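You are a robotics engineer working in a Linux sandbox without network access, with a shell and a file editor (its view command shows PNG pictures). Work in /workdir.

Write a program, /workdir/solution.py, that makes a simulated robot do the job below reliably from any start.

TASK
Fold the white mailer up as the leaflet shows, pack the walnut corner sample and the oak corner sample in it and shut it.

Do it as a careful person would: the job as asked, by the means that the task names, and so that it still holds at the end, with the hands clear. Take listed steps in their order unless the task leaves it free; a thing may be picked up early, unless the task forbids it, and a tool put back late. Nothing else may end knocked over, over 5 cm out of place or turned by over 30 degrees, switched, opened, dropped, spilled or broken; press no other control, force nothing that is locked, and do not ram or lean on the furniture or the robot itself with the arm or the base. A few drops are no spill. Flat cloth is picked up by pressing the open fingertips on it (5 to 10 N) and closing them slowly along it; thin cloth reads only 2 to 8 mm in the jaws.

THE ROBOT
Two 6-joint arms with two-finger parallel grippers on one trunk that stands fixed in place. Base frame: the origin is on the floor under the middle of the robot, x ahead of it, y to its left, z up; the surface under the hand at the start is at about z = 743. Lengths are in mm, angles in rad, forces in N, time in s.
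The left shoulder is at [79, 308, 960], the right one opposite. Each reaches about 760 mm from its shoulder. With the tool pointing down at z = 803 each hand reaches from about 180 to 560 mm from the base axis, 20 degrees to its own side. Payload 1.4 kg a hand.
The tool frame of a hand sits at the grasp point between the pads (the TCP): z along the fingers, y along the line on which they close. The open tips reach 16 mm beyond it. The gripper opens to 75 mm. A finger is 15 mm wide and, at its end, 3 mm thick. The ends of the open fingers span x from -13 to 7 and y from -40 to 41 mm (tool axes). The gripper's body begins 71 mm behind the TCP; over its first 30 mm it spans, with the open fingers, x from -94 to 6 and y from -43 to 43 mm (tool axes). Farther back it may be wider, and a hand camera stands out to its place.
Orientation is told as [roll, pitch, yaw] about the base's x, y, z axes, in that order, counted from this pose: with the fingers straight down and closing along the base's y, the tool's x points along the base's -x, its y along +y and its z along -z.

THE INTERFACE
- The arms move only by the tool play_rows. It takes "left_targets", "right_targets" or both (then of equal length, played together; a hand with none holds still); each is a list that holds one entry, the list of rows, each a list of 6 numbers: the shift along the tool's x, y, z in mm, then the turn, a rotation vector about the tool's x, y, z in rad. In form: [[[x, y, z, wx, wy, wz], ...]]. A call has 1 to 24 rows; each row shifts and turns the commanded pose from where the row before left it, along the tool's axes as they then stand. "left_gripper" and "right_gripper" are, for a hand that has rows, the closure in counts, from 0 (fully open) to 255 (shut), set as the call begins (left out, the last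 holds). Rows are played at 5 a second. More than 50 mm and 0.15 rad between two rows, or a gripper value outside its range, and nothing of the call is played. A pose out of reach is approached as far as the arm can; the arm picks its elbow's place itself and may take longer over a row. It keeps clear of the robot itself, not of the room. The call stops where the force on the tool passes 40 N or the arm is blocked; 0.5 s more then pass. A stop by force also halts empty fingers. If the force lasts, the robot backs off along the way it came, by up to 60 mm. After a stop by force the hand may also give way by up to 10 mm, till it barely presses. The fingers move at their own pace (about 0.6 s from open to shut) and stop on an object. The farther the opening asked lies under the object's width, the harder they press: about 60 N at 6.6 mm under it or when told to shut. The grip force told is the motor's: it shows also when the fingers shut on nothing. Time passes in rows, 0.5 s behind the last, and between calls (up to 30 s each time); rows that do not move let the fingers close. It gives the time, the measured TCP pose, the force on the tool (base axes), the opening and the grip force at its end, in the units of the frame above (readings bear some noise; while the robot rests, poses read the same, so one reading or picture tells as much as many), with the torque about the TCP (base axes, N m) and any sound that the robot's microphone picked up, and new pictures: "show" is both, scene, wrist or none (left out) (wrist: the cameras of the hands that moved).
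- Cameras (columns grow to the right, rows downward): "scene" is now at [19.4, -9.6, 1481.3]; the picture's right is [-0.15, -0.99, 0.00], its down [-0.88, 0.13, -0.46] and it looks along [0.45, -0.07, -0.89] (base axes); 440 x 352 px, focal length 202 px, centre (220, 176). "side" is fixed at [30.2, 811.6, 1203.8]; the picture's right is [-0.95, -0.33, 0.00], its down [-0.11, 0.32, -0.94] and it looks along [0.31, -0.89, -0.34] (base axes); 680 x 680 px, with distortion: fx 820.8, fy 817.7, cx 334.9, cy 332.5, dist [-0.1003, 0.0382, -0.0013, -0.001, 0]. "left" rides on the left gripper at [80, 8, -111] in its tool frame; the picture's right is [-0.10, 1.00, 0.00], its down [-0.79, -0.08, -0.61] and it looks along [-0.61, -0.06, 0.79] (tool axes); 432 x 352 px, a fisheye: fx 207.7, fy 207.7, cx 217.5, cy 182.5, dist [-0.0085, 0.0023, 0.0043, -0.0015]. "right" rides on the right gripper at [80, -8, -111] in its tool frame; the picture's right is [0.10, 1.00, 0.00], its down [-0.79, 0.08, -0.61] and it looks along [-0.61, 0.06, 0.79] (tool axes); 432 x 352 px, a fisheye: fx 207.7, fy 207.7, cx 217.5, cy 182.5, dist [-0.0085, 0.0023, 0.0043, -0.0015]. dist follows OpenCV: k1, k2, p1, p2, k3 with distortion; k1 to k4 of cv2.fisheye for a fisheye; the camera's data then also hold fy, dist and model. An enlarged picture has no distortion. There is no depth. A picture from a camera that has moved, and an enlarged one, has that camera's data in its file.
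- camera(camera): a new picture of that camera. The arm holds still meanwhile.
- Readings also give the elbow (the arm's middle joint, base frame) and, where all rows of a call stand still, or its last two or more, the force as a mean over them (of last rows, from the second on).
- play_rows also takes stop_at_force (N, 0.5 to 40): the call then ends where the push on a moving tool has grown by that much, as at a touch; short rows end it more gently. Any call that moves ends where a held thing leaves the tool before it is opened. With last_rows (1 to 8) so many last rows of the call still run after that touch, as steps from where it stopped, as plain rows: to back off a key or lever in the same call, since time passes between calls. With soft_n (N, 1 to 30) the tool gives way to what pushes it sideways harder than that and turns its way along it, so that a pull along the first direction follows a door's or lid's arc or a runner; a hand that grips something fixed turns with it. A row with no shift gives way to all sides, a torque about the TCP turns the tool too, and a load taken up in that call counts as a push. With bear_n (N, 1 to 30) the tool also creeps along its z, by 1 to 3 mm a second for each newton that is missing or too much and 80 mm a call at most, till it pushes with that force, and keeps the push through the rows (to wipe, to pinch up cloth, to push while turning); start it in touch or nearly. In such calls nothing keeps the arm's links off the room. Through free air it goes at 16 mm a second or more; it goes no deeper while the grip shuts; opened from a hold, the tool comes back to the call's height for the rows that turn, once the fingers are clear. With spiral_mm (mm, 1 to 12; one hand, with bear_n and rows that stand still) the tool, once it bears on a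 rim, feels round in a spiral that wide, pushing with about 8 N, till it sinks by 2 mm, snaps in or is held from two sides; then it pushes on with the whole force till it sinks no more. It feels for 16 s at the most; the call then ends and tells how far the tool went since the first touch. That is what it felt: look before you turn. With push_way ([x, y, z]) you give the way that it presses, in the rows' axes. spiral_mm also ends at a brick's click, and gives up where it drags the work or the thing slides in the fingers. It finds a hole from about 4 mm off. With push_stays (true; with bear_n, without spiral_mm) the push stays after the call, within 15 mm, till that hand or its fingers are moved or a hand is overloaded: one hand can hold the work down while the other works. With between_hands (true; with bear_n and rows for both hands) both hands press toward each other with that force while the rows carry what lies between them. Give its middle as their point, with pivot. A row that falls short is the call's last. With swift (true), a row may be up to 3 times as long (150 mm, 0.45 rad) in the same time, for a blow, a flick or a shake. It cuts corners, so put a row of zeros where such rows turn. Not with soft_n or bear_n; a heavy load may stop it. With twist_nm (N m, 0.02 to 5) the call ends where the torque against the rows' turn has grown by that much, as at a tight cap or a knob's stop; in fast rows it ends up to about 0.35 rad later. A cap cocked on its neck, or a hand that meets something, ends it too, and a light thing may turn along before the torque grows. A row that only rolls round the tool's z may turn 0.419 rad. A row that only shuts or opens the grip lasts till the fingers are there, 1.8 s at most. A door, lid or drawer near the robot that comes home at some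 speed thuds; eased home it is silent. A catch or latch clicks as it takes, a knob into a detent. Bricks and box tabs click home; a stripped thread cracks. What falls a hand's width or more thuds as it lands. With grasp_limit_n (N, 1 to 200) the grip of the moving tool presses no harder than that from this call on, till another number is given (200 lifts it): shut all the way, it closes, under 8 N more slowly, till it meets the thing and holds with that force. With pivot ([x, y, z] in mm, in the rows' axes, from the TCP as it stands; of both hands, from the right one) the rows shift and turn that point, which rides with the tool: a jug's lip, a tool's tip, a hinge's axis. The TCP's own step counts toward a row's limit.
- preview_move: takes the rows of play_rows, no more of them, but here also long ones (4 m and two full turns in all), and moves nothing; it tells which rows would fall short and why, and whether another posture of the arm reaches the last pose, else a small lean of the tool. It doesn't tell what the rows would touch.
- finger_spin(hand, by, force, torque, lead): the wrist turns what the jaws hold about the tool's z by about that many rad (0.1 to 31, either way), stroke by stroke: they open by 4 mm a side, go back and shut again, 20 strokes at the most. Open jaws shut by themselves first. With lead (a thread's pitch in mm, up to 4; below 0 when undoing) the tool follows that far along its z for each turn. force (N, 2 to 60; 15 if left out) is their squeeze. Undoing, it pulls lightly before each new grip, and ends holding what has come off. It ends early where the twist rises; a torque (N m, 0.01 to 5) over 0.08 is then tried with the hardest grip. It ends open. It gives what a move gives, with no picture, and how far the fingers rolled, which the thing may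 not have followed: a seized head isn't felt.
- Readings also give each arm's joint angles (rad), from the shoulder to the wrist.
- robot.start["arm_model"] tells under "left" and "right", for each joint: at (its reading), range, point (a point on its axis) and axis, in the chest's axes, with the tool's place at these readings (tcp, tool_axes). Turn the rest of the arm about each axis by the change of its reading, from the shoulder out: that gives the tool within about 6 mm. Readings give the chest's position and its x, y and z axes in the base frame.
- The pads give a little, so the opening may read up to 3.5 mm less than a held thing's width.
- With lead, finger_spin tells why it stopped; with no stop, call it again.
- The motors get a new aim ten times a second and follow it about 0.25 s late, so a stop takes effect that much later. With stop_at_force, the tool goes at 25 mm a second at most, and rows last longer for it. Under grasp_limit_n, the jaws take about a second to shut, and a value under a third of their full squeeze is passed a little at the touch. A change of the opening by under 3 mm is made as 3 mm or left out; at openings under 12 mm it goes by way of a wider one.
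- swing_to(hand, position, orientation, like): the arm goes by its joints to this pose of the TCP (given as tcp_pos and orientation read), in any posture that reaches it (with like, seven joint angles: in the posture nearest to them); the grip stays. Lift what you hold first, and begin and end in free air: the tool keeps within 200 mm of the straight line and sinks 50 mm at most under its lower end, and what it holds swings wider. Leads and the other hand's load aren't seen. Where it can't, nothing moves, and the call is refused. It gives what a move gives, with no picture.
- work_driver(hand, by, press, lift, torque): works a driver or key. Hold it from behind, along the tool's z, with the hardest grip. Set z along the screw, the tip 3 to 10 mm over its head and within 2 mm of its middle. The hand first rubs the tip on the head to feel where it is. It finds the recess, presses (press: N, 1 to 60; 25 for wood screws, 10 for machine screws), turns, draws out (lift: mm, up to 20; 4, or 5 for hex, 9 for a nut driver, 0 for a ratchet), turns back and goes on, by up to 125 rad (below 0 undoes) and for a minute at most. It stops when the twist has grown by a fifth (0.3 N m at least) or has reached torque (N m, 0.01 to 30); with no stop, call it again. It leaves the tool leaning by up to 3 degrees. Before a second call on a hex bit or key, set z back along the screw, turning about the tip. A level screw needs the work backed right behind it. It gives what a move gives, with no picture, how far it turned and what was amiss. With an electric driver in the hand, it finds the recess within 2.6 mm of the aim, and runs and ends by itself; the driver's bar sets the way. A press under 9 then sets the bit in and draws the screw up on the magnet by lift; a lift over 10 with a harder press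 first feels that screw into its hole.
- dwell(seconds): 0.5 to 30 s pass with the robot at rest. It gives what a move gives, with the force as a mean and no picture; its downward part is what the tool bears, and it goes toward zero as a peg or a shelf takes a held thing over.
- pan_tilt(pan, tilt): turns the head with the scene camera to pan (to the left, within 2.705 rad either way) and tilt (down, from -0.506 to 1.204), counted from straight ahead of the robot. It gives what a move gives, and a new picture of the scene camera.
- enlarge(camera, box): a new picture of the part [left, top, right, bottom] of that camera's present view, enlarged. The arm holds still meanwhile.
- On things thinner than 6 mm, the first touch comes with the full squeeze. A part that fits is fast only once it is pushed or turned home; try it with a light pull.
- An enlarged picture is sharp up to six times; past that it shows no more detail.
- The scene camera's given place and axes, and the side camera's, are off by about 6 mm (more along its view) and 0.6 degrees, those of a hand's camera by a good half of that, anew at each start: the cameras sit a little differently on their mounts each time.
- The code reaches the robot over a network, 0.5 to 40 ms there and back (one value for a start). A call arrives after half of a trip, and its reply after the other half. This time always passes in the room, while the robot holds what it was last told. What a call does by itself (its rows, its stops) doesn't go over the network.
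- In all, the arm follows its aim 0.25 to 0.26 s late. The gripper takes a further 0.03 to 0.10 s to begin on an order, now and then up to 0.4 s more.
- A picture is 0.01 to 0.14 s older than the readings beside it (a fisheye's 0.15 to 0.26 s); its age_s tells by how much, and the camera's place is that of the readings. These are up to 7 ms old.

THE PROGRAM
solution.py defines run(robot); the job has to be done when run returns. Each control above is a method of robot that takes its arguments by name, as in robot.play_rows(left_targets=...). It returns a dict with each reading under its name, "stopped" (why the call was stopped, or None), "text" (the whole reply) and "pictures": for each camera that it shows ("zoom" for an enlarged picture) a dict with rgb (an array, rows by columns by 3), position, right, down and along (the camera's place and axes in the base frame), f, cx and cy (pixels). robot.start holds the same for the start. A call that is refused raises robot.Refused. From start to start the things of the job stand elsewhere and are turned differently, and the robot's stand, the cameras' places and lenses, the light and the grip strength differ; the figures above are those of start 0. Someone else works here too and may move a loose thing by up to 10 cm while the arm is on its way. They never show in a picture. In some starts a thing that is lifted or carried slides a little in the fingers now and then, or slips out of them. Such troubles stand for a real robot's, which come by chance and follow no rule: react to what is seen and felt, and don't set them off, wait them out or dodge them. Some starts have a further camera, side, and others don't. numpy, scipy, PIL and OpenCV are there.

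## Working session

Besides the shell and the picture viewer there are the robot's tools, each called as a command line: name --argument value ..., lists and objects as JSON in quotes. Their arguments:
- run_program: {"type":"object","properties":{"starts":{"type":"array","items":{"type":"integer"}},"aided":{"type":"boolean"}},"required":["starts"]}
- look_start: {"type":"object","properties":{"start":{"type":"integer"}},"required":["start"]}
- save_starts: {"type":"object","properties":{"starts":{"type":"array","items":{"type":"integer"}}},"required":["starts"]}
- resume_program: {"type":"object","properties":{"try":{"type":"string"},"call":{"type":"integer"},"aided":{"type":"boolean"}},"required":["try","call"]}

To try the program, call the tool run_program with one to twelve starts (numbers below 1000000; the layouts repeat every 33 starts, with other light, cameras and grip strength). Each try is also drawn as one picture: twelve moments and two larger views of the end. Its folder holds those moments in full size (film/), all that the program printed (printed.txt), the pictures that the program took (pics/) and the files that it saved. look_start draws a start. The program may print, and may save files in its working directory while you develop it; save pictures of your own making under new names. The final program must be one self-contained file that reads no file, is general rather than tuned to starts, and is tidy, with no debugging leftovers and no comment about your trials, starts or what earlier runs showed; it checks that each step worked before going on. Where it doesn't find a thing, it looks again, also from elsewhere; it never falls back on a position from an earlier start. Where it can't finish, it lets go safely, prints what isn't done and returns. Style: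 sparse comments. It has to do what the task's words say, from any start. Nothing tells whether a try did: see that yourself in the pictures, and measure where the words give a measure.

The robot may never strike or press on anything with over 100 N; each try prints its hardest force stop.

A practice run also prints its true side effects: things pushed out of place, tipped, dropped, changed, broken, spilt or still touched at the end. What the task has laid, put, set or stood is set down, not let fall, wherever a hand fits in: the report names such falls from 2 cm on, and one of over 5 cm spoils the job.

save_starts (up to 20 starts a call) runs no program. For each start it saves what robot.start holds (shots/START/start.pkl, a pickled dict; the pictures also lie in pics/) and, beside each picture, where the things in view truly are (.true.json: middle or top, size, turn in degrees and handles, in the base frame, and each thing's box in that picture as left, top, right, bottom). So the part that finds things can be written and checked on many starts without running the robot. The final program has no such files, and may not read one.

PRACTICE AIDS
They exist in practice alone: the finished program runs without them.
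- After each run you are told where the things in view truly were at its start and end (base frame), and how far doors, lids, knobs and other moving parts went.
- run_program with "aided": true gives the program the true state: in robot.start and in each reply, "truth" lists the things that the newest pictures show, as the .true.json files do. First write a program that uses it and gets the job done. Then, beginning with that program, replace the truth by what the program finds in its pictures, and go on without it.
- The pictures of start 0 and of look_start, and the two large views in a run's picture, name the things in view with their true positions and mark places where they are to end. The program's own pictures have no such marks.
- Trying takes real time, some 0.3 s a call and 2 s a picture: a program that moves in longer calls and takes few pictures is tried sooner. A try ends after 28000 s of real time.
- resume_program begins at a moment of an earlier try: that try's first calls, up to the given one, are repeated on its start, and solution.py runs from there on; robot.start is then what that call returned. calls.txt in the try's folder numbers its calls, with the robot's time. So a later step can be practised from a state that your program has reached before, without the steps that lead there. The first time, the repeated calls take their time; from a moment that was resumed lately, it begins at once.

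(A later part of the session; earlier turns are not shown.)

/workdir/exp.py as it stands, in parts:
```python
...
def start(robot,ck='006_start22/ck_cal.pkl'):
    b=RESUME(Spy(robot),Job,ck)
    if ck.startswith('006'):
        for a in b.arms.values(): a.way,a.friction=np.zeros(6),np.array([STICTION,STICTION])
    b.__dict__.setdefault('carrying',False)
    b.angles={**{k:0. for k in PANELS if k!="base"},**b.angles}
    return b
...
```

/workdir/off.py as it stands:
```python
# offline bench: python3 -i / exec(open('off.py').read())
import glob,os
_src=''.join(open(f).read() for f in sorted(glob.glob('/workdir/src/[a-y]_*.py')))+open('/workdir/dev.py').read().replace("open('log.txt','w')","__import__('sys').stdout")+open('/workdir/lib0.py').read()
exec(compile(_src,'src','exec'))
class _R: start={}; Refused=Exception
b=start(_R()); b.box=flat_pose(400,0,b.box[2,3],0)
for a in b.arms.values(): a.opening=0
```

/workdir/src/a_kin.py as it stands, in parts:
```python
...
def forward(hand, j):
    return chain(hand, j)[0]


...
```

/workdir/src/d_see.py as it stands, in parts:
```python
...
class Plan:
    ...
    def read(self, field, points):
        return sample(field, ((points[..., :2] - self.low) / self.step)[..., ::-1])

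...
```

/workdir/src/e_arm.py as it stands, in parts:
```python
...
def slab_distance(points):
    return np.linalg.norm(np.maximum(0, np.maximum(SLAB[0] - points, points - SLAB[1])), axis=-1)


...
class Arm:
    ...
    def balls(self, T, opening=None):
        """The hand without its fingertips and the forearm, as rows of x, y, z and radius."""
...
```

```bash
cd /workdir && cat src/g_fold.py; grep -n "def tool_axes" -A8 src/*.py | cut -d- -f3-
```

```text
# Rolling a side: angles of its two creases, the fingers' places on the inner and outer wall, push inward and down.
ROLL = ((3, 18, 17, 36, 3, 2), (15, 30, 17, 34, 5.5, 3), (35, 38, 17, 30, 5, 5), (60, 40, 16, 26, 4, 7),
        (80, 35, 15, 23, 4, 11), (95, 28, 15, 22, 4, 16), (95, 40, 28, 24, 3, 5), (92, 58, 50, 14, 1, 3))


def crease_moment(width, angle):
    return width * (0.6 + 0.003 * angle)


def outward(panel):
    return np.cross(EZ, PANELS[panel][2])


def across(out, lean, side, flip):
    """Jaws that close along `out`; the wrist leans by `lean` toward `out` and by `side` toward the camera."""
    heading = deg(np.arctan2(out[1], out[0])) + 90 * flip
    return turn(np.cross(EZ, out) * rad(lean)) @ tool_axes(heading, side, heading + 180)


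def backed(T, by):
    return T @ frame(None, (0, 0, -by))


def outer_pad(R, out, opening):
    """The lowest corner of the pad that lies toward `out`, in the tool's axes."""
    return vec(np.clip(-40 * R[2, 0], -6, 6), opening / 2 * np.sign(R[:, 1] @ out), 16)


class Folder(Bench):
    """The single folds. Places and directions are in the axes of the mailer's base."""

    def spot(self, panel, point, angles=None):
        return apply(panel_frames(np.eye(4), {**self.angles, **(angles or {})})[panel], point)

    def at(self, place, R, point=TIP):
        return self.box @ frame(R, vec(*place) - R @ point)

    def way(self, direction):
        return np.asarray(direction, float) @ self.box[:3, :3].T

    def where(self, hand, point=TIP):
        return apply(inverse(self.box) @ self.arms[hand].pose, point)

    def reach(self, hand, T, over, opening, within=None):
        self.travel(hand, T, self.table + over - 16, opening)
        if within:
            self.settle(hand, within=within)

    def stroke(self, hand, pose, force, steps, speed=50., **options):
        return self.move({hand: [pose(t) for t in steps]}, speed, {hand: self.way([force(t) for t in steps])}, **options)

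    def press(self, hand, place, R, over, force=20.):
        self.arms[hand].point = TIP
        T = self.at((*place, 0)[:3], R)
        self.reach(hand, shifted(T, 14 * EZ), over, 0, 2)
        self.move({hand: shifted(T, EZ)}, 20)
        self.move({}, pushes={hand: -force * EZ})

    def hold_base(self, hand):
        s = SIDE[hand]
        self.press(hand, (0, 45 * s), tool_axes(-90 * s, 22, 90 * s), 120)

    def lift_off(self, hand, by=(0, 0, 60)):
        self.move({}, pushes={hand: NO_PUSH})
        self.move({hand: shifted(self.arms[hand].goal, self.way(by))}, 100)

    def stand_by(self, hand):
        s = SIDE[hand]
        if self.arms[hand].push.any():
            self.move({}, pushes={hand: NO_PUSH})
        self.travel(hand, self.at((-30, 230 * s, 130), tool_axes(-90 * s, 22, 90 * s)), self.table + 95)

    def pry(self, hand, panel, edge, flip, side, angle, squeeze=10, weight=18., over=60):
        """One finger stands behind the crease; the other takes the flat panel by its edge and tips it up."""
        arm, out = self.arms[hand], outward(panel)
        R = across(out, 3, side, flip)
        pad, edge = outer_pad(R, out, 75), vec(*edge, -HALF) + 3.5 * out
        arm.point = pad * (1, 0, 1)
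        self.reach(hand, self.at(edge + 8 * EZ, R, pad), over, 75, 1.5)
        self.move({hand: self.at(edge - 1.5 * EZ, R, pad)}, 20)
        self.move({}, pushes={hand: -8 * EZ})
        self.grip({hand: 64})
        heel = pad * (1, -arm.opening / 75, 1)
        arm.point = heel * (1, 0.75, 1)
        self.move({}, pushes={hand: -weight * EZ})
        r = self.grip({hand: 35}, grasp_limit_n=squeeze)
        LOG('pry', self.where(hand, heel * (1, -1, 1)) - edge + 3.5 * out, arm.opening, r[hand + '_grasp_force'])
        if arm.opening < 50:
            return False
        arm.point = heel
        self.move({hand: [self.at(self.where(hand, heel), across(out, -t, side, flip), heel) for t in (0, angle / 2, angle)]}, 35)
        return arm.opening > 42

    def end_pry(self, hand, panel):
        self.grip({hand: 75})
        T = shifted(self.arms[hand].goal, self.way(25 * EZ + 4 * outward(panel)))
        self.move({hand: [T, shifted(T, 25 * EZ)]}, 60, {hand: [NO_PUSH] * 2})

    def pry_side(self, hand):
        s = SIDE[hand]
        held = self.pry(hand, hand + ' inner', (-10, END_Y * s), -s, 0, 42)
        self.end_pry(hand, hand + ' inner')
        return held

    def pry_front(self):
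        held = self.pry('left', 'front', (-129.7, 50), 1, 20, 32, 14, 22)
        self.end_pry('left', 'front')
        return held

    def fold_front(self):
        """A pad lifts the loosened wall by its edge and bends it far over, since it springs back."""
        arm, edge, begin = self.arms['left'], vec(-129.7, 62, -HALF), self.angles['front']

        def pose(t, off=0.):
            place = (self.spot('front', edge, {'front': t}) - 13 * EZ if t < 85 else
                     self.spot('front', edge + 13 * EX, {'front': t}))
            R = across(-EX, np.interp(t, (30, 60, 90, 150), (6, 12, 4, -8)), 18, 1)
            return self.at((place[0] - off, place[1], max(place[2], 0.5)), R, arm.point)

        def force(t):
            return vec(np.interp(t, (10, 30, 60, 85, 140), (9, 7.5, 5, 3.8, 2.5)), 0, np.interp(t, (30, 90, 140), (1, 0, -4)))

        R = across(-EX, 0, 18, 1)
        arm.point = outer_pad(R, -EX, 64)
        self.reach('left', shifted(pose(begin, 6), 4 * EZ), 70, 64, 2)
        self.move({'left': [pose(begin, 5), pose(begin, -1)]}, 20)
        self.move({}, pushes={'left': self.way(force(begin))})
        self.stroke('left', pose, force, np.linspace(begin, max(begin, 75), 8)[1:], 40)
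        SEE(self, 'left', 75)
        arm.point = outer_pad(R, -EX, 25)
        self.stroke('left', pose, force, (84, 92, 100, 110, 120, 130, 140, 148), 40, openings={'left': 25})
        SEE(self, 'left', 'front peak')
        self.robot.dwell(seconds=10)
        self.stroke('left', pose, lambda t: force(t) * (t - 90) / 70, (135, 120, 105, 95), 40)
        self.move({'left': [pose(85), pose(72), pose(65, 6)]}, 15, {'left': [NO_PUSH] * 3})
        self.lift_off('left')

    def pin(self, t, y=None, off=0.):
        """The shut left fingers, lying under the lid while the back wall stands at t."""
        def by(angles, values):
            return np.interp(t, angles, values)
        point = (by((30, 70), (186, 172)), y or by((10, 28), (128, 84)), by((28, 80), (-22, -3)) - off)
        R = tool_axes(by((30, 90), (8, -5)), by((10, 28, 50, 130), (57, 80, 78, 70)), by((30, 90), (98, 85)))
        return self.at(self.spot('back', point, {'back': t}), R, vec(6, 0, 16))

    def slip_under_lid(self):
        self.arms['left'].point = vec(6, 0, 16)
        self.reach('left', self.pin(11, 175), 120, 0, 3)
        held = self.pry('right', 'back', (126.5, -120), 1, 15, 17, 14, 22, 120)
        SEE(self, 'right', 'pried')
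        if held:
            self.move({'left': [self.pin(11), self.pin(14)]}, 50)
        self.end_pry('right', 'back')
        return held

    def push_back(self, begin, end):
        def force(t):
            return vec(-np.sin(rad(t)), 0, np.cos(rad(t))) * np.interp(t - begin, (0, 40), (0.8, 2.4))
        self.stroke('left', self.pin, force, np.linspace(begin, end, 10)[1:])
        SEE(self, 'left', 'back peak')

    def fold_back(self):
        self.hold_base('right')
        self.push_back(14, 88)
        self.move({'left': [self.pin(t) for t in (70, 55, 42)]}, 80, {'left': NO_PUSH})
        self.lift_off('right')
        self.press('right', (-20, -163), tool_axes(0, 35, -90), 90, 24)
        self.look()
        self.push_back(42, 146)
        self.robot.dwell(seconds=10)
        self.move({'left': [self.pin(t) for t in (130, 115, 100, 88)]}, 40, {'left': NO_PUSH})
        self.move({'left': [self.pin(80), self.pin(70)]}, 12)
        self.move({'left': [self.pin(62, 84, 10), self.pin(62, 190, 10)]}, 100)

    def fold_ear(self, hand, wall):
        s, name, arm = SIDE[hand], f'{hand} {wall} ear', self.arms[hand]
        arm.point = vec(-7, 0, 16)

        def pose(t, off=0.):
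            place = self.spot(name, (96 if wall == 'back' else -96, 155 * s, -4 - off), {name: t})
            return self.at(place, tool_axes(-95 * s, np.interp(t, (20, 80), (48, 42)), 95 * s), arm.point)

        def force(t):
            return panel_frames(np.eye(4), {**self.angles, name: t})[name][:3, 2] * crease_moment(57, t) / 50

        begin = self.angles.get(name, 0)
        self.reach(hand, shifted(pose(begin, 16), self.way((0, 25 * s, 50))), 130, 0)
        self.move({hand: pose(begin, 16)}, 80)
        self.stroke(hand, pose, force, [*np.linspace(begin, 150, 10), 135, 115, 100])
        self.move({hand: [pose(85), pose(70)]}, 15, {hand: [NO_PUSH] * 2})
        self.move({hand: shifted(pose(70, 10), 70 * EZ)}, 100)

    def clamp_ears(self, hand):
        """The jaws draw the two ears of one side together and down, which holds both walls upright."""
        s, arm = SIDE[hand], self.arms[hand]
        corners = np.array([self.spot(f'{hand} {wall} ear', (x, 150 * s, 0)) for wall, x in (('front', -121), ('back', 121))])
        y, z, R = corners[:, 1].mean(), corners[:, 2].max(), tool_axes(90 * s, 52, 90 * s)
        arm.point = vec(-22, 0, -6)
        self.reach(hand, self.at((0, y, z + 14), R, arm.point), 130, 75, 2.5)
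        self.move({hand: self.at((0, y, z - 3), R, arm.point)}, 20, {hand: -3 * EZ})
        SEE(self, hand, 'on')
        for opening, y in ((62, 112), (50, 105), (40, 98), (32, 92), (30, 86)):
            self.move({hand: self.at((0, y * s, min(z, 42 + opening / 3)), R, arm.point)}, 20, {hand: -8 * EZ}, {hand: opening})
            SEE(self, hand, opening, (20, 0, 30))
        self.move({}, pushes={hand: -22 * EZ})

    def side_pose(self, hand, y, z, lean, point=TIP):
        s = SIDE[hand]
        return self.at((-15, s * y, z), across(s * EY, lean, np.interp(lean, (20, 60), (20, 10)), -s), point)

    def behind_side(self, hand, t):
        radius, a = np.interp(t, (0, 15, 80), (88, 50, 54)), rad(t)
        return self.side_pose(hand, WALL_Y + radius * np.cos(a) + 3 * np.sin(a),
                              max(4, radius * np.sin(a) - 6 * np.cos(a)), np.interp(t, (10, 40), (62, 78)))

    def raise_side(self, hand, begin):
        def force(t):
            return vec(0, -SIDE[hand] * 2.5, 1.5 * np.cos(rad(t))) * min(1, (t - begin) / 15)
        for t in np.linspace(begin, 90, 7):
            self.stroke(hand, lambda t: self.behind_side(hand, t), force, [t])
            SIDES(self, hand, t)
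        SEE(self, hand, 'raised', (0, 100 * SIDE[hand], 50))

    def roll_side(self, hand):
        """One finger stays on the outer wall; the other wipes the inner wall over and down."""
        s, arm = SIDE[hand], self.arms[hand]

        def jaws(top, inner, along, height):
            angles = {hand + ' outer': 90, hand + ' top': top, hand + ' inner': inner}
            tips = self.spot(hand + ' inner', (0, s * (INNER_Y + along), -HALF), angles), vec(0, s * (WALL_Y + HALF), height)
            span, middle = tips[0] - tips[1], np.mean(tips, 0)
            return self.side_pose(hand, s * middle[1], middle[2], deg(np.arctan2(span[2], -s * span[1]))), np.linalg.norm(span)

        T, opening = jaws(*ROLL[0][:4])
        self.move({hand: shifted(T, self.way(12 * s * EY))}, 40, {hand: NO_PUSH})
        self.grip({hand: opening})
        for *shape, inward, down in ROLL:
            T, opening = jaws(*shape)
            r = self.move({hand: T}, 35, {hand: self.way((0, -s * inward, -down))}, {hand: opening}, grasp_limit_n=20)
            SEE(self, hand, f'{shape} {opening:.0f} {r[hand+"_grasp_force"]}', (0, 100 * s, 50))

    def squeeze_side(self, hand):
        """The tabs scrape over the base; tilting the shut jaws then draws them into the slots' mouths."""
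        out, top, self.heard = self.way((0, SIDE[hand], 0)), vec(-13, 0, -18), ''
        self.move({hand: self.side_pose(hand, 97, 13, -8)}, 20, {hand: 2 * out}, {hand: 34})
        self.move({hand: self.side_pose(hand, 103, 14, -3)}, 20, {hand: 3 * out}, {hand: 0}, grasp_limit_n=200)
        SIDES(self, hand, 'squeezed')
        closed = self.arms[hand].opening < 13
        self.move({hand: self.side_pose(hand, 105, 50, -15, top)}, 20, {hand: -12 * EZ})
        SIDES(self, hand, 'tilted')
        self.move({}, pushes={hand: -5 * EZ})
        self.move({hand: self.side_pose(hand, 105, 20, 0)}, 40, {hand: NO_PUSH}, {hand: 45})
        SIDES(self, hand, 'open')
        self.lift_off(hand)
        return closed

    def click_side(self, hand):
        s = SIDE[hand]
        self.press(hand, (0, 99 * s, 65), tool_axes(-90 * s, 18, 155 * s), 70, 24)
        SIDES(self, hand, self.heard)
        return self.heard.count('click') >= 2

    def spread_ears(self, hand):
        """The jaws pass between the two ears and open, which bends both far over."""
        s, arm = SIDE[hand], self.arms[hand]
        arm.point = vec(6, 0, 0)

        def go(y, opening, speed, push=0.):
            T = self.at((0, s * y, 35), tool_axes(90 * s, 10, 90 * s), arm.point)
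            self.move({hand: T}, speed, {hand: self.way((0, -s * push, 0))}, {hand: opening})
            SEE(self, hand, y)
        self.reach(hand, self.at((0, s * 140, 35), tool_axes(90 * s, 10, 90 * s), arm.point), 90, 36, 2.5)
        for step in ((85, 36, 50, 3), (70, 55, 30, 3), (52, 75, 30, 2), (70, 75, 20), (85, 55, 15), (130, 40, 15)):
            go(*step)

    def back_lid(self, hand):
        """Presses the base down, with the wrist as a stop before the upright lid."""
        self.press(hand, (-18, 30 * SIDE[hand]), tool_axes(0, 10, 180), 85)

    def flap_pose(self, hand, panel, t, opening, off=0.):
        """The jaws astride a wing's crease, with the front pad's end on the wing."""
        s = SIDE[hand]
        R, point = tool_axes(90 * s, 55, 90 * s), (203, 135 * s, -HALF - off)
        self.arms[hand].point = vec(3, -np.sign(R[0, 1]) * opening / 2, 16)
        return self.at(self.spot(panel, point, {panel: t}), R, self.arms[hand].point)

    def squeeze_flap(self, hand, panel, push):
        for t in (130, 150, 175):
            opening = 42 * np.sin(rad(t)) + 2 if t < 170 else 0
            self.move({hand: self.flap_pose(hand, panel, t, max(opening, 8))}, 30,
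                      {hand: self.way(push) * (175 - t) / 50}, {hand: opening})
            SEE(self, hand, t, (50, 0, 130))

    def free_flap(self, hand, panel):
        for t, opening in ((150, 26), (130, 44), (110, 64), (85, 75)):
            self.move({hand: self.flap_pose(hand, panel, t, opening)}, 20, {hand: NO_PUSH}, {hand: opening})
            SEE(self, hand, t, (50, 0, 130))
        self.move({hand: backed(self.arms[hand].goal, 50)}, 80)

    def fold_wing(self, hand):
        panel = hand + ' wing'
        begin = self.angles.get(panel, 0)

        def force(t):
            return 2.2 * vec(-np.cos(rad(t - 10)), -SIDE[hand] * np.sin(rad(t - 10)), 0)

        T = self.flap_pose(hand, panel, begin, 58, 18)
        self.reach(hand, backed(T, 50), 0, 58)
        self.move({hand: T}, 80)
        self.stroke(hand, lambda t: self.flap_pose(hand, panel, t, 58), force, np.linspace(begin, 112, 8)[1:])
        self.squeeze_flap(hand, panel, (0, -2 * SIDE[hand], 0))

    def fold_tuck(self, hand):
        """One hand pinches the tuck flap and turns it level; the other takes it over and lays it against the lid."""
        s, lid = SIDE[hand], self.angles['lid']
        grasp = turn(EY * np.pi / 2) @ tool_axes(-90 * s, 78, 90 * s)
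        self.arms[hand].point = TIP

        def pose(t):
            return panel_frames(self.box, {**self.angles, 'lid': lid - t / 9, 'tuck': t})['tuck'] @ frame(grasp, vec(283, 64 * s, 0) - grasp @ TIP)

        self.reach(hand, backed(pose(0), 60), 0, 60)
        self.move({hand: pose(0)}, 60)
        self.settle(hand, within=3)
        self.grip({hand: 0})
        self.move({}, pushes={hand: -7 * EZ})
        turns = range(10, 95, 12)
        self.move({hand: [pose(t) for t in turns]}, 80)
        self.angles.update(lid=lid - turns[-1] / 9, tuck=turns[-1])
        SEE(self, hand, 'twist', (50, 0, 130))

    def lid_jaws(self, hand, lid, tuck, on_tuck, gap=0.):
        """The jaws astride the edge where lid and tuck flap meet: pose and opening."""
        s, angles = SIDE[hand], {'lid': lid, 'tuck': tuck}
        tips = (self.spot('lid', (TUCK_X - np.interp(lid, (0, 60), (max(10, tuck - 102), 36)), 20 * s, -HALF - gap), angles),
                self.spot('tuck', (TUCK_X + on_tuck, 20 * s, -HALF), angles))
        span = tips[0] - tips[1]
        R = turn(-EY * np.arctan2(span[2], span[0])) @ tool_axes(-87 * s, np.interp(lid, (0, 50), (62, 40)), 95 * s)
        self.arms[hand].point = vec(5, 0, 16)
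        return self.at(np.mean(tips, 0), R, self.arms[hand].point), np.linalg.norm(span)

    def take_over(self, hand):
        other, lid, tuck = OTHER[hand], self.angles['lid'], self.angles['tuck']
        T, opening = self.lid_jaws(hand, lid, tuck, 41, 12)
        self.reach(hand, shifted(T, 22 * EZ), 0, opening, 2.5)
        self.move({hand: T}, 20, {hand: -8 * EZ})
        SEE(self, hand, 'on', (50, 0, 130))
        self.move({}, pushes={other: NO_PUSH}, openings={other: 24})
        self.move({other: backed(self.arms[other].goal, 60)}, 80)
        SEE(self, hand, 'taken', (50, 0, 130))
        self.stand_by(other)

    def shut_lid(self, hand):
        begin = self.angles['lid']
        for lid in np.r_[np.linspace(begin, 60, 5), 69]:
            T, opening = self.lid_jaws(hand, lid, 124, 37)
            self.move({hand: T}, 40, {hand: -np.interp(lid, (0, 60), (6, 2)) * EZ}, {hand: opening})
            SEE(self, hand, lid, (0, 0, 100))
        for lid, tuck, along in ((74, 116, 30), (77, 100, 24), (80, 75, 20), (84, 40, 18), (90, 10, 16)):
            T, opening = self.lid_jaws(hand, lid, tuck, along)
            self.move({hand: T}, 30, {hand: -3 * EZ}, {hand: opening})
            SEE(self, hand, lid, (0, 0, 60))
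        self.move({}, pushes={hand: -7 * EZ})
        SEE(self, hand, 'home', (0, 0, 60))


src/a_kin.py:110:def tool_axes(heading, lean=0., toward=0.):
    """Fingers down, body toward `heading`; then the wrist is leant by `lean` toward `toward` (degrees)."""
    axis = vec(-np.sin(rad(toward)), np.cos(rad(toward)), 0)
    return turn(axis * rad(lean)) @ turn(EZ * rad(heading)) @ DOWN


def blend(A, B, t, point):
    R = A[:3, :3] @ turn(t * turn_vector(A[:3, :3].T @ B[:3, :3]))
    return frame(R, (1 - t) * apply(A, point) + t * apply(B, point) - R @ point)
```

```bash
cd /workdir && cat > t6.py <<'E'
exec(open('off.py').read())
b=start(_R(),'096_start0/ck_206.pkl'); a=b.arms['left']
L_=pickle.load(open('runs/096_start0/lags.pkl','rb'))
import copy
n=copy.copy(a); n.errors=np.zeros(18); n.sag=lambda j:0*j
def rep(j,op):
    B=n.balls(forward('left',j),op); d=slab_distance(B[:,:3])-B[:,3]; return d.argmin(),d.min().round(1),B[d.argmin()].round()
for r in L_:
    if r[1]=='left' and (206<r[0]<217 or 262<r[0]<277): print(r[0],r[2][-3:],rep(r[3],75),rep(r[5]+r[8],75),r[6])
E
python3 t6.py; grep -E "^21[2-5]" runs/096_start0/calls.txt | cut -c1-200
```

```text
207 ['reach', 'travel', 'move'] (np.int64(3), np.float64(40.2), array([212.,  11., 898.,  12.])) (np.int64(3), np.float64(39.8), array([212.,   4., 897.,  12.])) [0. 0. 0.]
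208 ['reach', 'travel', 'move'] (np.int64(6), np.float64(39.2), array([211., -26., 878.,  12.])) (np.int64(6), np.float64(32.3), array([204., -23., 871.,  12.])) [0. 0. 0.]
209 ['pry', 'reach', 'settle'] (np.int64(6), np.float64(39.2), array([211., -26., 878.,  12.])) (np.int64(6), np.float64(32.3), array([204., -23., 871.,  12.])) [0. 0. 0.]
210 ['pry', 'reach', 'settle'] (np.int64(6), np.float64(39.2), array([211., -26., 878.,  12.])) (np.int64(6), np.float64(39.1), array([211., -26., 870.,  12.])) [0. 0. 0.]
211 ['pry', 'reach', 'settle'] (np.int64(6), np.float64(39.2), array([211., -26., 878.,  12.])) (np.int64(6), np.float64(40.2), array([212., -29., 878.,  12.])) [0. 0. 0.]
212 ['pry_front', 'pry', 'move'] (np.int64(6), np.float64(39.1), array([211., -26., 869.,  12.])) (np.int64(6), np.float64(36.1), array([208., -24., 860.,  12.])) [0. 0. 0.]
213 ['pry_front', 'pry', 'move'] (np.int64(6), np.float64(39.1), array([211., -26., 869.,  12.])) (np.int64(0), np.float64(26.0), array([198.,  63., 825.,  12.])) [ 0.  0. -8.]
214 ['pry_front', 'pry', 'grip'] (np.int64(6), np.float64(39.1), array([211., -26., 869.,  12.])) (np.int64(0), np.float64(26.0), array([198.,  63., 825.,  12.])) [ 0.  0. -8.]
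216 ['withdraw', 'lift_off', 'move'] (np.int64(6), np.float64(33.7), array([206., -23., 866.,  12.])) (np.int64(6), np.float64(33.7), array([206., -23., 866.,  12.])) [0. 0. 0.]
263 ['reach', 'travel', 'move'] (np.int64(3), np.float64(40.1), array([212.,  11., 898.,  12.])) (np.int64(6), np.float64(37.4), array([208., -30., 905.,  12.])) [0. 0. 0.]
264 ['reach', 'travel', 'grip'] (np.int64(3), np.float64(40.1), array([212.,  11., 898.,  12.])) (np.int64(6), np.float64(37.4), array([208., -30., 905.,  12.])) [0. 0. 0.]
265 ['reach', 'travel', 'move'] (np.int64(6), np.float64(39.0), array([211., -25., 878.,  12.])) (np.int64(6), np.float64(30.5), array([203., -22., 866.,  12.])) [0. 0. 0.]
266 ['pry', 'reach', 'settle'] (np.int64(6), np.float64(39.0), array([211., -25., 878.,  12.])) (np.int64(6), np.float64(30.5), array([203., -22., 866.,  12.])) [0. 0. 0.]
267 ['pry', 'reach', 'settle'] (np.int64(6), np.float64(39.0), array([211., -25., 878.,  12.])) (np.int64(6), np.float64(31.8), array([204., -20., 861.,  12.])) [0. 0. 0.]
268 ['pry', 'reach', 'settle'] (np.int64(6), np.float64(39.0), array([211., -25., 878.,  12.])) (np.int64(6), np.float64(33.2), array([205., -19., 859.,  12.])) [0. 0. 0.]
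269 ['pry', 'reach', 'settle'] (np.int64(6), np.float64(39.0), array([211., -25., 878.,  12.])) (np.int64(6), np.float64(30.9), array([203., -20., 862.,  12.])) [0. 0. 0.]
270 ['pry', 'reach', 'settle'] (np.int64(6), np.float64(39.0), array([211., -25., 878.,  12.])) (np.int64(6), np.float64(30.4), array([202., -20., 863.,  12.])) [0. 0. 0.]
271 ['pry_front', 'pry', 'move'] (np.int64(6), np.float64(38.9), array([211., -25., 869.,  12.])) (np.int64(6), np.float64(29.6), array([202., -19., 853.,  12.])) [0. 0. 0.]
272 ['pry_front', 'pry', 'move'] (np.int64(6), np.float64(38.9), array([211., -25., 869.,  12.])) (np.int64(6), np.float64(19.8), array([192.,  -7., 838.,  12.])) [ 0.  0. -8.]
273 ['pry_front', 'pry', 'grip'] (np.int64(6), np.float64(38.9), array([211., -25., 869.,  12.])) (np.int64(6), np.float64(19.8), array([192.,  -7., 838.,  12.])) [ 0.  0. -8.]
274 ['pry_front', 'pry', 'move'] (np.int64(6), np.float64(38.9), array([211., -25., 869.,  12.])) (np.int64(6), np.float64(-2.6), array([168.,  20., 817.,  12.])) [  0.   0. -22.]
275 ['pry_front', 'pry', 'grip'] (np.int64(6), np.float64(38.9), array([211., -25., 869.,  12.])) (np.int64(6), np.float64(-2.6), array([168.,  20., 817.,  12.])) [  0.   0. -22.]
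276 ['pry_front', 'end_pry', 'grip'] (np.int64(6), np.float64(38.9), array([211., -25., 869.,  12.])) (np.int64(6), np.float64(-2.6), array([168.,  20., 817.,  12.])) [  0.   0. -22.]
212 339.1 s play_rows
213 340.2 s play_rows
214 341.4 s play_rows
215 342.5 s play_rows
```

```bash
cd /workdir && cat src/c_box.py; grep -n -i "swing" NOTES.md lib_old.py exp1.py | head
```

```text
# The mailer's cutting pattern (mm): x runs from the front wall to the lid, y to the left.
HALF = 1.5
WALL_X, WALL_Y, HEIGHT = 66.5, 108.2, 63.
EAR_Y, TOP_Y, INNER_Y, END_Y = 105., 171.4, 178.1, 240.
LID_X, TUCK_X, END_X, WING_Y = 129.5, 259., 315., 97.


def both_sides(points):
    return points + [(x, -y) for x, y in points[::-1]]


def cutting_pattern():
    """name: (parent, point on the crease, axis of the fold, outline)."""
    panels = {
        'base': (None, (0, 0), EX, both_sides([(-WALL_X, WALL_Y), (WALL_X, WALL_Y)])),
        'front': ('base', (-WALL_X, 0), EY,
                  both_sides([(-119.3, 3.5), (-123, 9), (-129.7, 11), (-129.7, 105.5), (-WALL_X, 105.5)])),
        'back': ('base', (WALL_X, 0), -EY, both_sides([(WALL_X, 105.5), (LID_X, 105.5)])),
        'lid': ('back', (LID_X, 0), -EY, both_sides([(LID_X, 97.8), (TUCK_X, 97.8)])),
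        'tuck': ('lid', (TUCK_X, 0), -EY,
                 both_sides([(TUCK_X, 92.6), (293, 92.6), (304, 89.7), (312, 81.5), (END_X, 70)]))}
    for name, s in SIDE.items():
        def add(key, parent, y, outline):
            points = [(a, s * b) for a, b in outline]
            panels[f'{name} {key}'] = (parent, (0, s * y), s * EX, points[::s])
        ear = [(70, EAR_Y), (70, 164.3), (73.7, 168), (112, 168), (125, 142.7), (127.3, EAR_Y)]
        add('front ear', 'front', EAR_Y, [(-x, y) for x, y in ear[::-1]])
        add('back ear', 'back', EAR_Y, ear)
        add('outer', 'base', WALL_Y, [(-68, WALL_Y), (-68, TOP_Y), (68, TOP_Y), (68, WALL_Y)])
        add('top', f'{name} outer', TOP_Y, [(-63.6, TOP_Y), (-63.6, INNER_Y), (63.6, INNER_Y), (63.6, TOP_Y)])
        add('inner', f'{name} top', INNER_Y,
            [(-63.5, INNER_Y), (-61, END_Y), (-48, END_Y), (-46, 242.7), (-24, 242.7), (-22, END_Y),
             (22, END_Y), (24, 242.7), (46, 242.7), (48, END_Y), (61, END_Y), (63.5, INNER_Y)])
        add('wing', 'lid', WING_Y, [(132, WING_Y), (133.3, 106), (138, 115.2), (146, 124.7), (160, 136),
                                    (186, 151.3), (233, 151.3), (252, WING_Y)])
    return {k: (parent, vec(*point, 0), axis, np.array([(x, y, 0.) for x, y in outline]))
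            for k, (parent, point, axis, outline) in panels.items()}


PANELS = cutting_pattern()


def inside(outline, xy):
    hit = np.zeros(len(xy), bool)
    for a, b in zip(outline, np.roll(outline, -1, 0)):
        if a[1] != b[1]:
            crossing = a[0] + (xy[:, 1] - a[1]) * (b[0] - a[0]) / (b[1] - a[1])
            hit ^= ((a[1] > xy[:, 1]) != (b[1] > xy[:, 1])) & (xy[:, 0] < crossing)
    return hit


def edge_samples(step=6.):
    """Points along all panel edges: panel, point, outward normal, and whether the flat blank ends there."""
    names, points, normals = [], [], []
    for name, (_, _, _, outline) in PANELS.items():
        for a, b in zip(outline, np.roll(outline, -1, 0)):
            n = int(np.linalg.norm(b - a) / step) if np.linalg.norm(b - a) > 9 else 0
            for t in (np.arange(n) + 0.5) / max(n, 1):
                names.append(name)
                points.append(a + t * (b - a))
                normals.append(np.cross(EZ, unit(b - a)))
    points, normals = np.array(points), np.array(normals)
    covered = np.any([inside(p[3], points + 6 * normals) for p in PANELS.values()], 0)
    return np.array(names), points, normals, ~covered


EDGE_PANEL, EDGE_POINT, EDGE_NORMAL, EDGE_IS_RIM = edge_samples()
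RIM, RIM_NORMAL = EDGE_POINT[EDGE_IS_RIM] + HALF * EZ, EDGE_NORMAL[EDGE_IS_RIM]


def face_samples(name, step=6.):
    outline = PANELS[name][3]
    grid = np.array([(x, y, 0) for x in np.arange(-130, END_X, step) for y in np.arange(-END_Y, END_Y, step)])
    return np.r_[grid[inside(outline, grid)], EDGE_POINT[EDGE_PANEL == name], outline]


FACES = {name: face_samples(name) for name in PANELS}


def panel_frames(pose, angles):
    frames = {None: pose}
    for name, (parent, point, axis, _) in PANELS.items():
        frames[name] = frames[parent] @ about(point, axis, angles.get(name, 0.))
    return frames


def flat_pose(x, y, z, heading):
    return frame(turn(EZ * rad(heading)), (x, y, z))


def heading_of(T):
    return deg(np.arctan2(T[1, 0], T[0, 0]))


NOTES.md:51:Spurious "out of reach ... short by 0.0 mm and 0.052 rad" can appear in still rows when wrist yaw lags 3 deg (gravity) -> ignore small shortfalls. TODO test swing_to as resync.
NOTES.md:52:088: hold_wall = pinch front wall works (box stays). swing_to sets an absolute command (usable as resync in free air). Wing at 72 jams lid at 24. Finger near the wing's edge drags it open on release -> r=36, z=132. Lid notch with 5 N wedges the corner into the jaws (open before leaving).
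```

View /workdir/runs/096_start0/film.png

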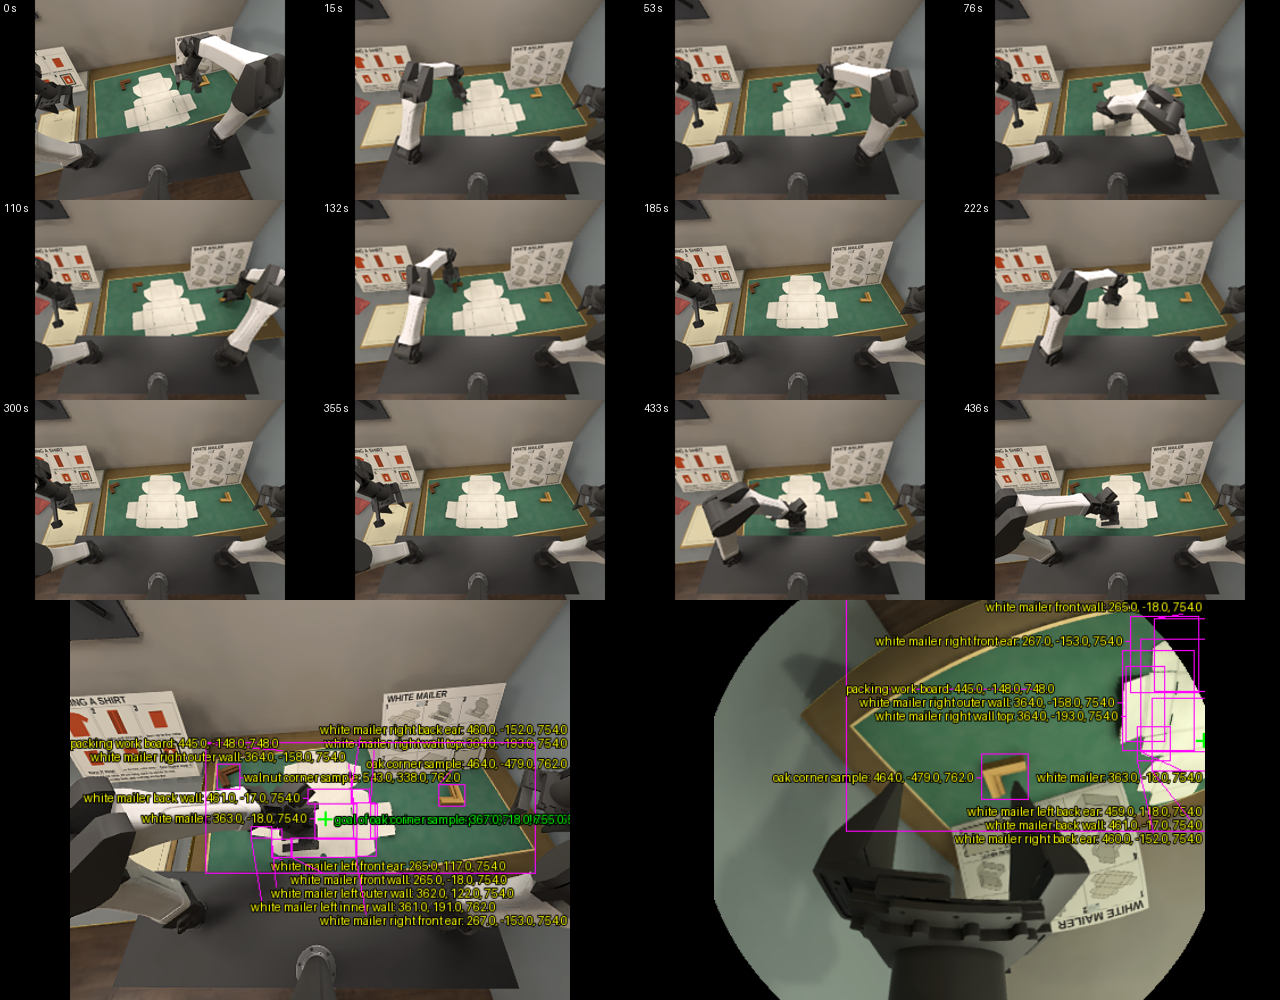

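```bash
cd /workdir && ls runs/088*; grep -h -i -B1 -A3 "swing" runs/088*/*.py runs/088*/log.txt | cut -c1-260 | head -20; cat src/a_kin.py | sed -n 55,108p
```

```text
calls.txt
ck_499.pkl
ck_525.pkl
ck_526.pkl
ck_552.pkl
ck_556.pkl
ck_557.pkl
ck_562.pkl
film
film.png
log.txt
pics
printed.txt
snap_0526.jpg
snap_0552.jpg
snap_0557.jpg
solution.py
        a=b.arms[R]; T=shifted(a.command,(10,0,10))
        r=b.robot.swing_to(hand=R,position=T[:3,3].tolist(),orientation=Rotation.from_matrix(T[:3,:3]@DOWN).as_euler('xyz').tolist()); LOG(r['text'][:200],T[:3,3],r['right_tcp_pos'])
        a.command=T; b.take(r); LOG(1000*a.lag); b.grip({R:0}); LOG(1000*a.lag)
    b.robot.dwell(seconds=10); b.look()


def about(point, axis, degrees):
    R = turn(np.asarray(axis, float) * rad(degrees))
    return frame(R, point - R @ point)


def shifted(T, d):
    return frame(T[:3, :3], T[:3, 3] + d)


# Joints: azimuth, shoulder, elbow, wrist pitch, wrist yaw, roll.
LINKS = (264.0, 252.24, 74.0)
WRIST = vec(-44, 0, -166.3)
LOW = vec(-2.58, -1.535, 0.42, -1.535, -1.535, -2.059)
HIGH = vec(2.58, 2.059, 3.054, 1.535, 1.535, 2.059)


def chain(hand, j):
    """Tool frame, a point on each joint's axis, and the axes."""
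    out = vec(np.cos(j[0]), np.sin(j[0]), 0)
    across = vec(-out[1], out[0], 0)
    points = [vec(60, 300 * SIDE[hand], 960)]
    points.append(points[0] + 20 * out)
    pitch = j[1] + j[2] + j[3]
    for length, a in zip(LINKS, (j[1], j[1] + j[2] - 0.2401, pitch)):
        points.append(points[-1] + length * (np.sin(a) * out + np.cos(a) * EZ))
    points.append(points[-1])
    R5 = turn(j[0] * EZ) @ turn(pitch * EY)
    R = R5 @ turn(-j[4] * EX) @ turn(j[5] * EZ)
    axes = np.array([EZ, across, across, across, -R5[:, 0], R[:, 2]])
    return frame(R, points[-1] - R @ WRIST), np.array(points), axes


def forward(hand, j):
    return chain(hand, j)[0]


def solve_joints(hand, T):
    """Joints for a tool frame and their margin (rad) to the limits; below 0 it is out of reach."""
    w = apply(T, WRIST) - vec(60, 300 * SIDE[hand], 960)
    azimuth = np.arctan2(w[1], w[0])
    R = turn(-azimuth * EZ) @ T[:3, :3]
    yaw = np.arcsin(np.clip(R[1, 2], -1, 1))
    pitch = np.arctan2(R[0, 2], R[2, 2]) % (2 * np.pi)
    roll = np.arctan2(R[1, 0], R[1, 1])
    r = np.hypot(w[0], w[1]) - 20 - LINKS[2] * np.sin(pitch)
    z = w[2] - LINKS[2] * np.cos(pitch)
    c = (r * r + z * z - LINKS[0] ** 2 - LINKS[1] ** 2) / (2 * LINKS[0] * LINKS[1])
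    bend = np.arccos(np.clip(c, -1, 1))
    shoulder = np.arctan2(r, z) - np.arctan2(LINKS[1] * np.sin(bend), LINKS[0] + LINKS[1] * np.cos(bend))
    j = vec(azimuth, shoulder, bend + 0.2401, pitch - shoulder - bend - 0.2401, yaw, roll)
    return j, min((j - LOW).min(), (HIGH - j).min()) - max(0, c - 1)
```

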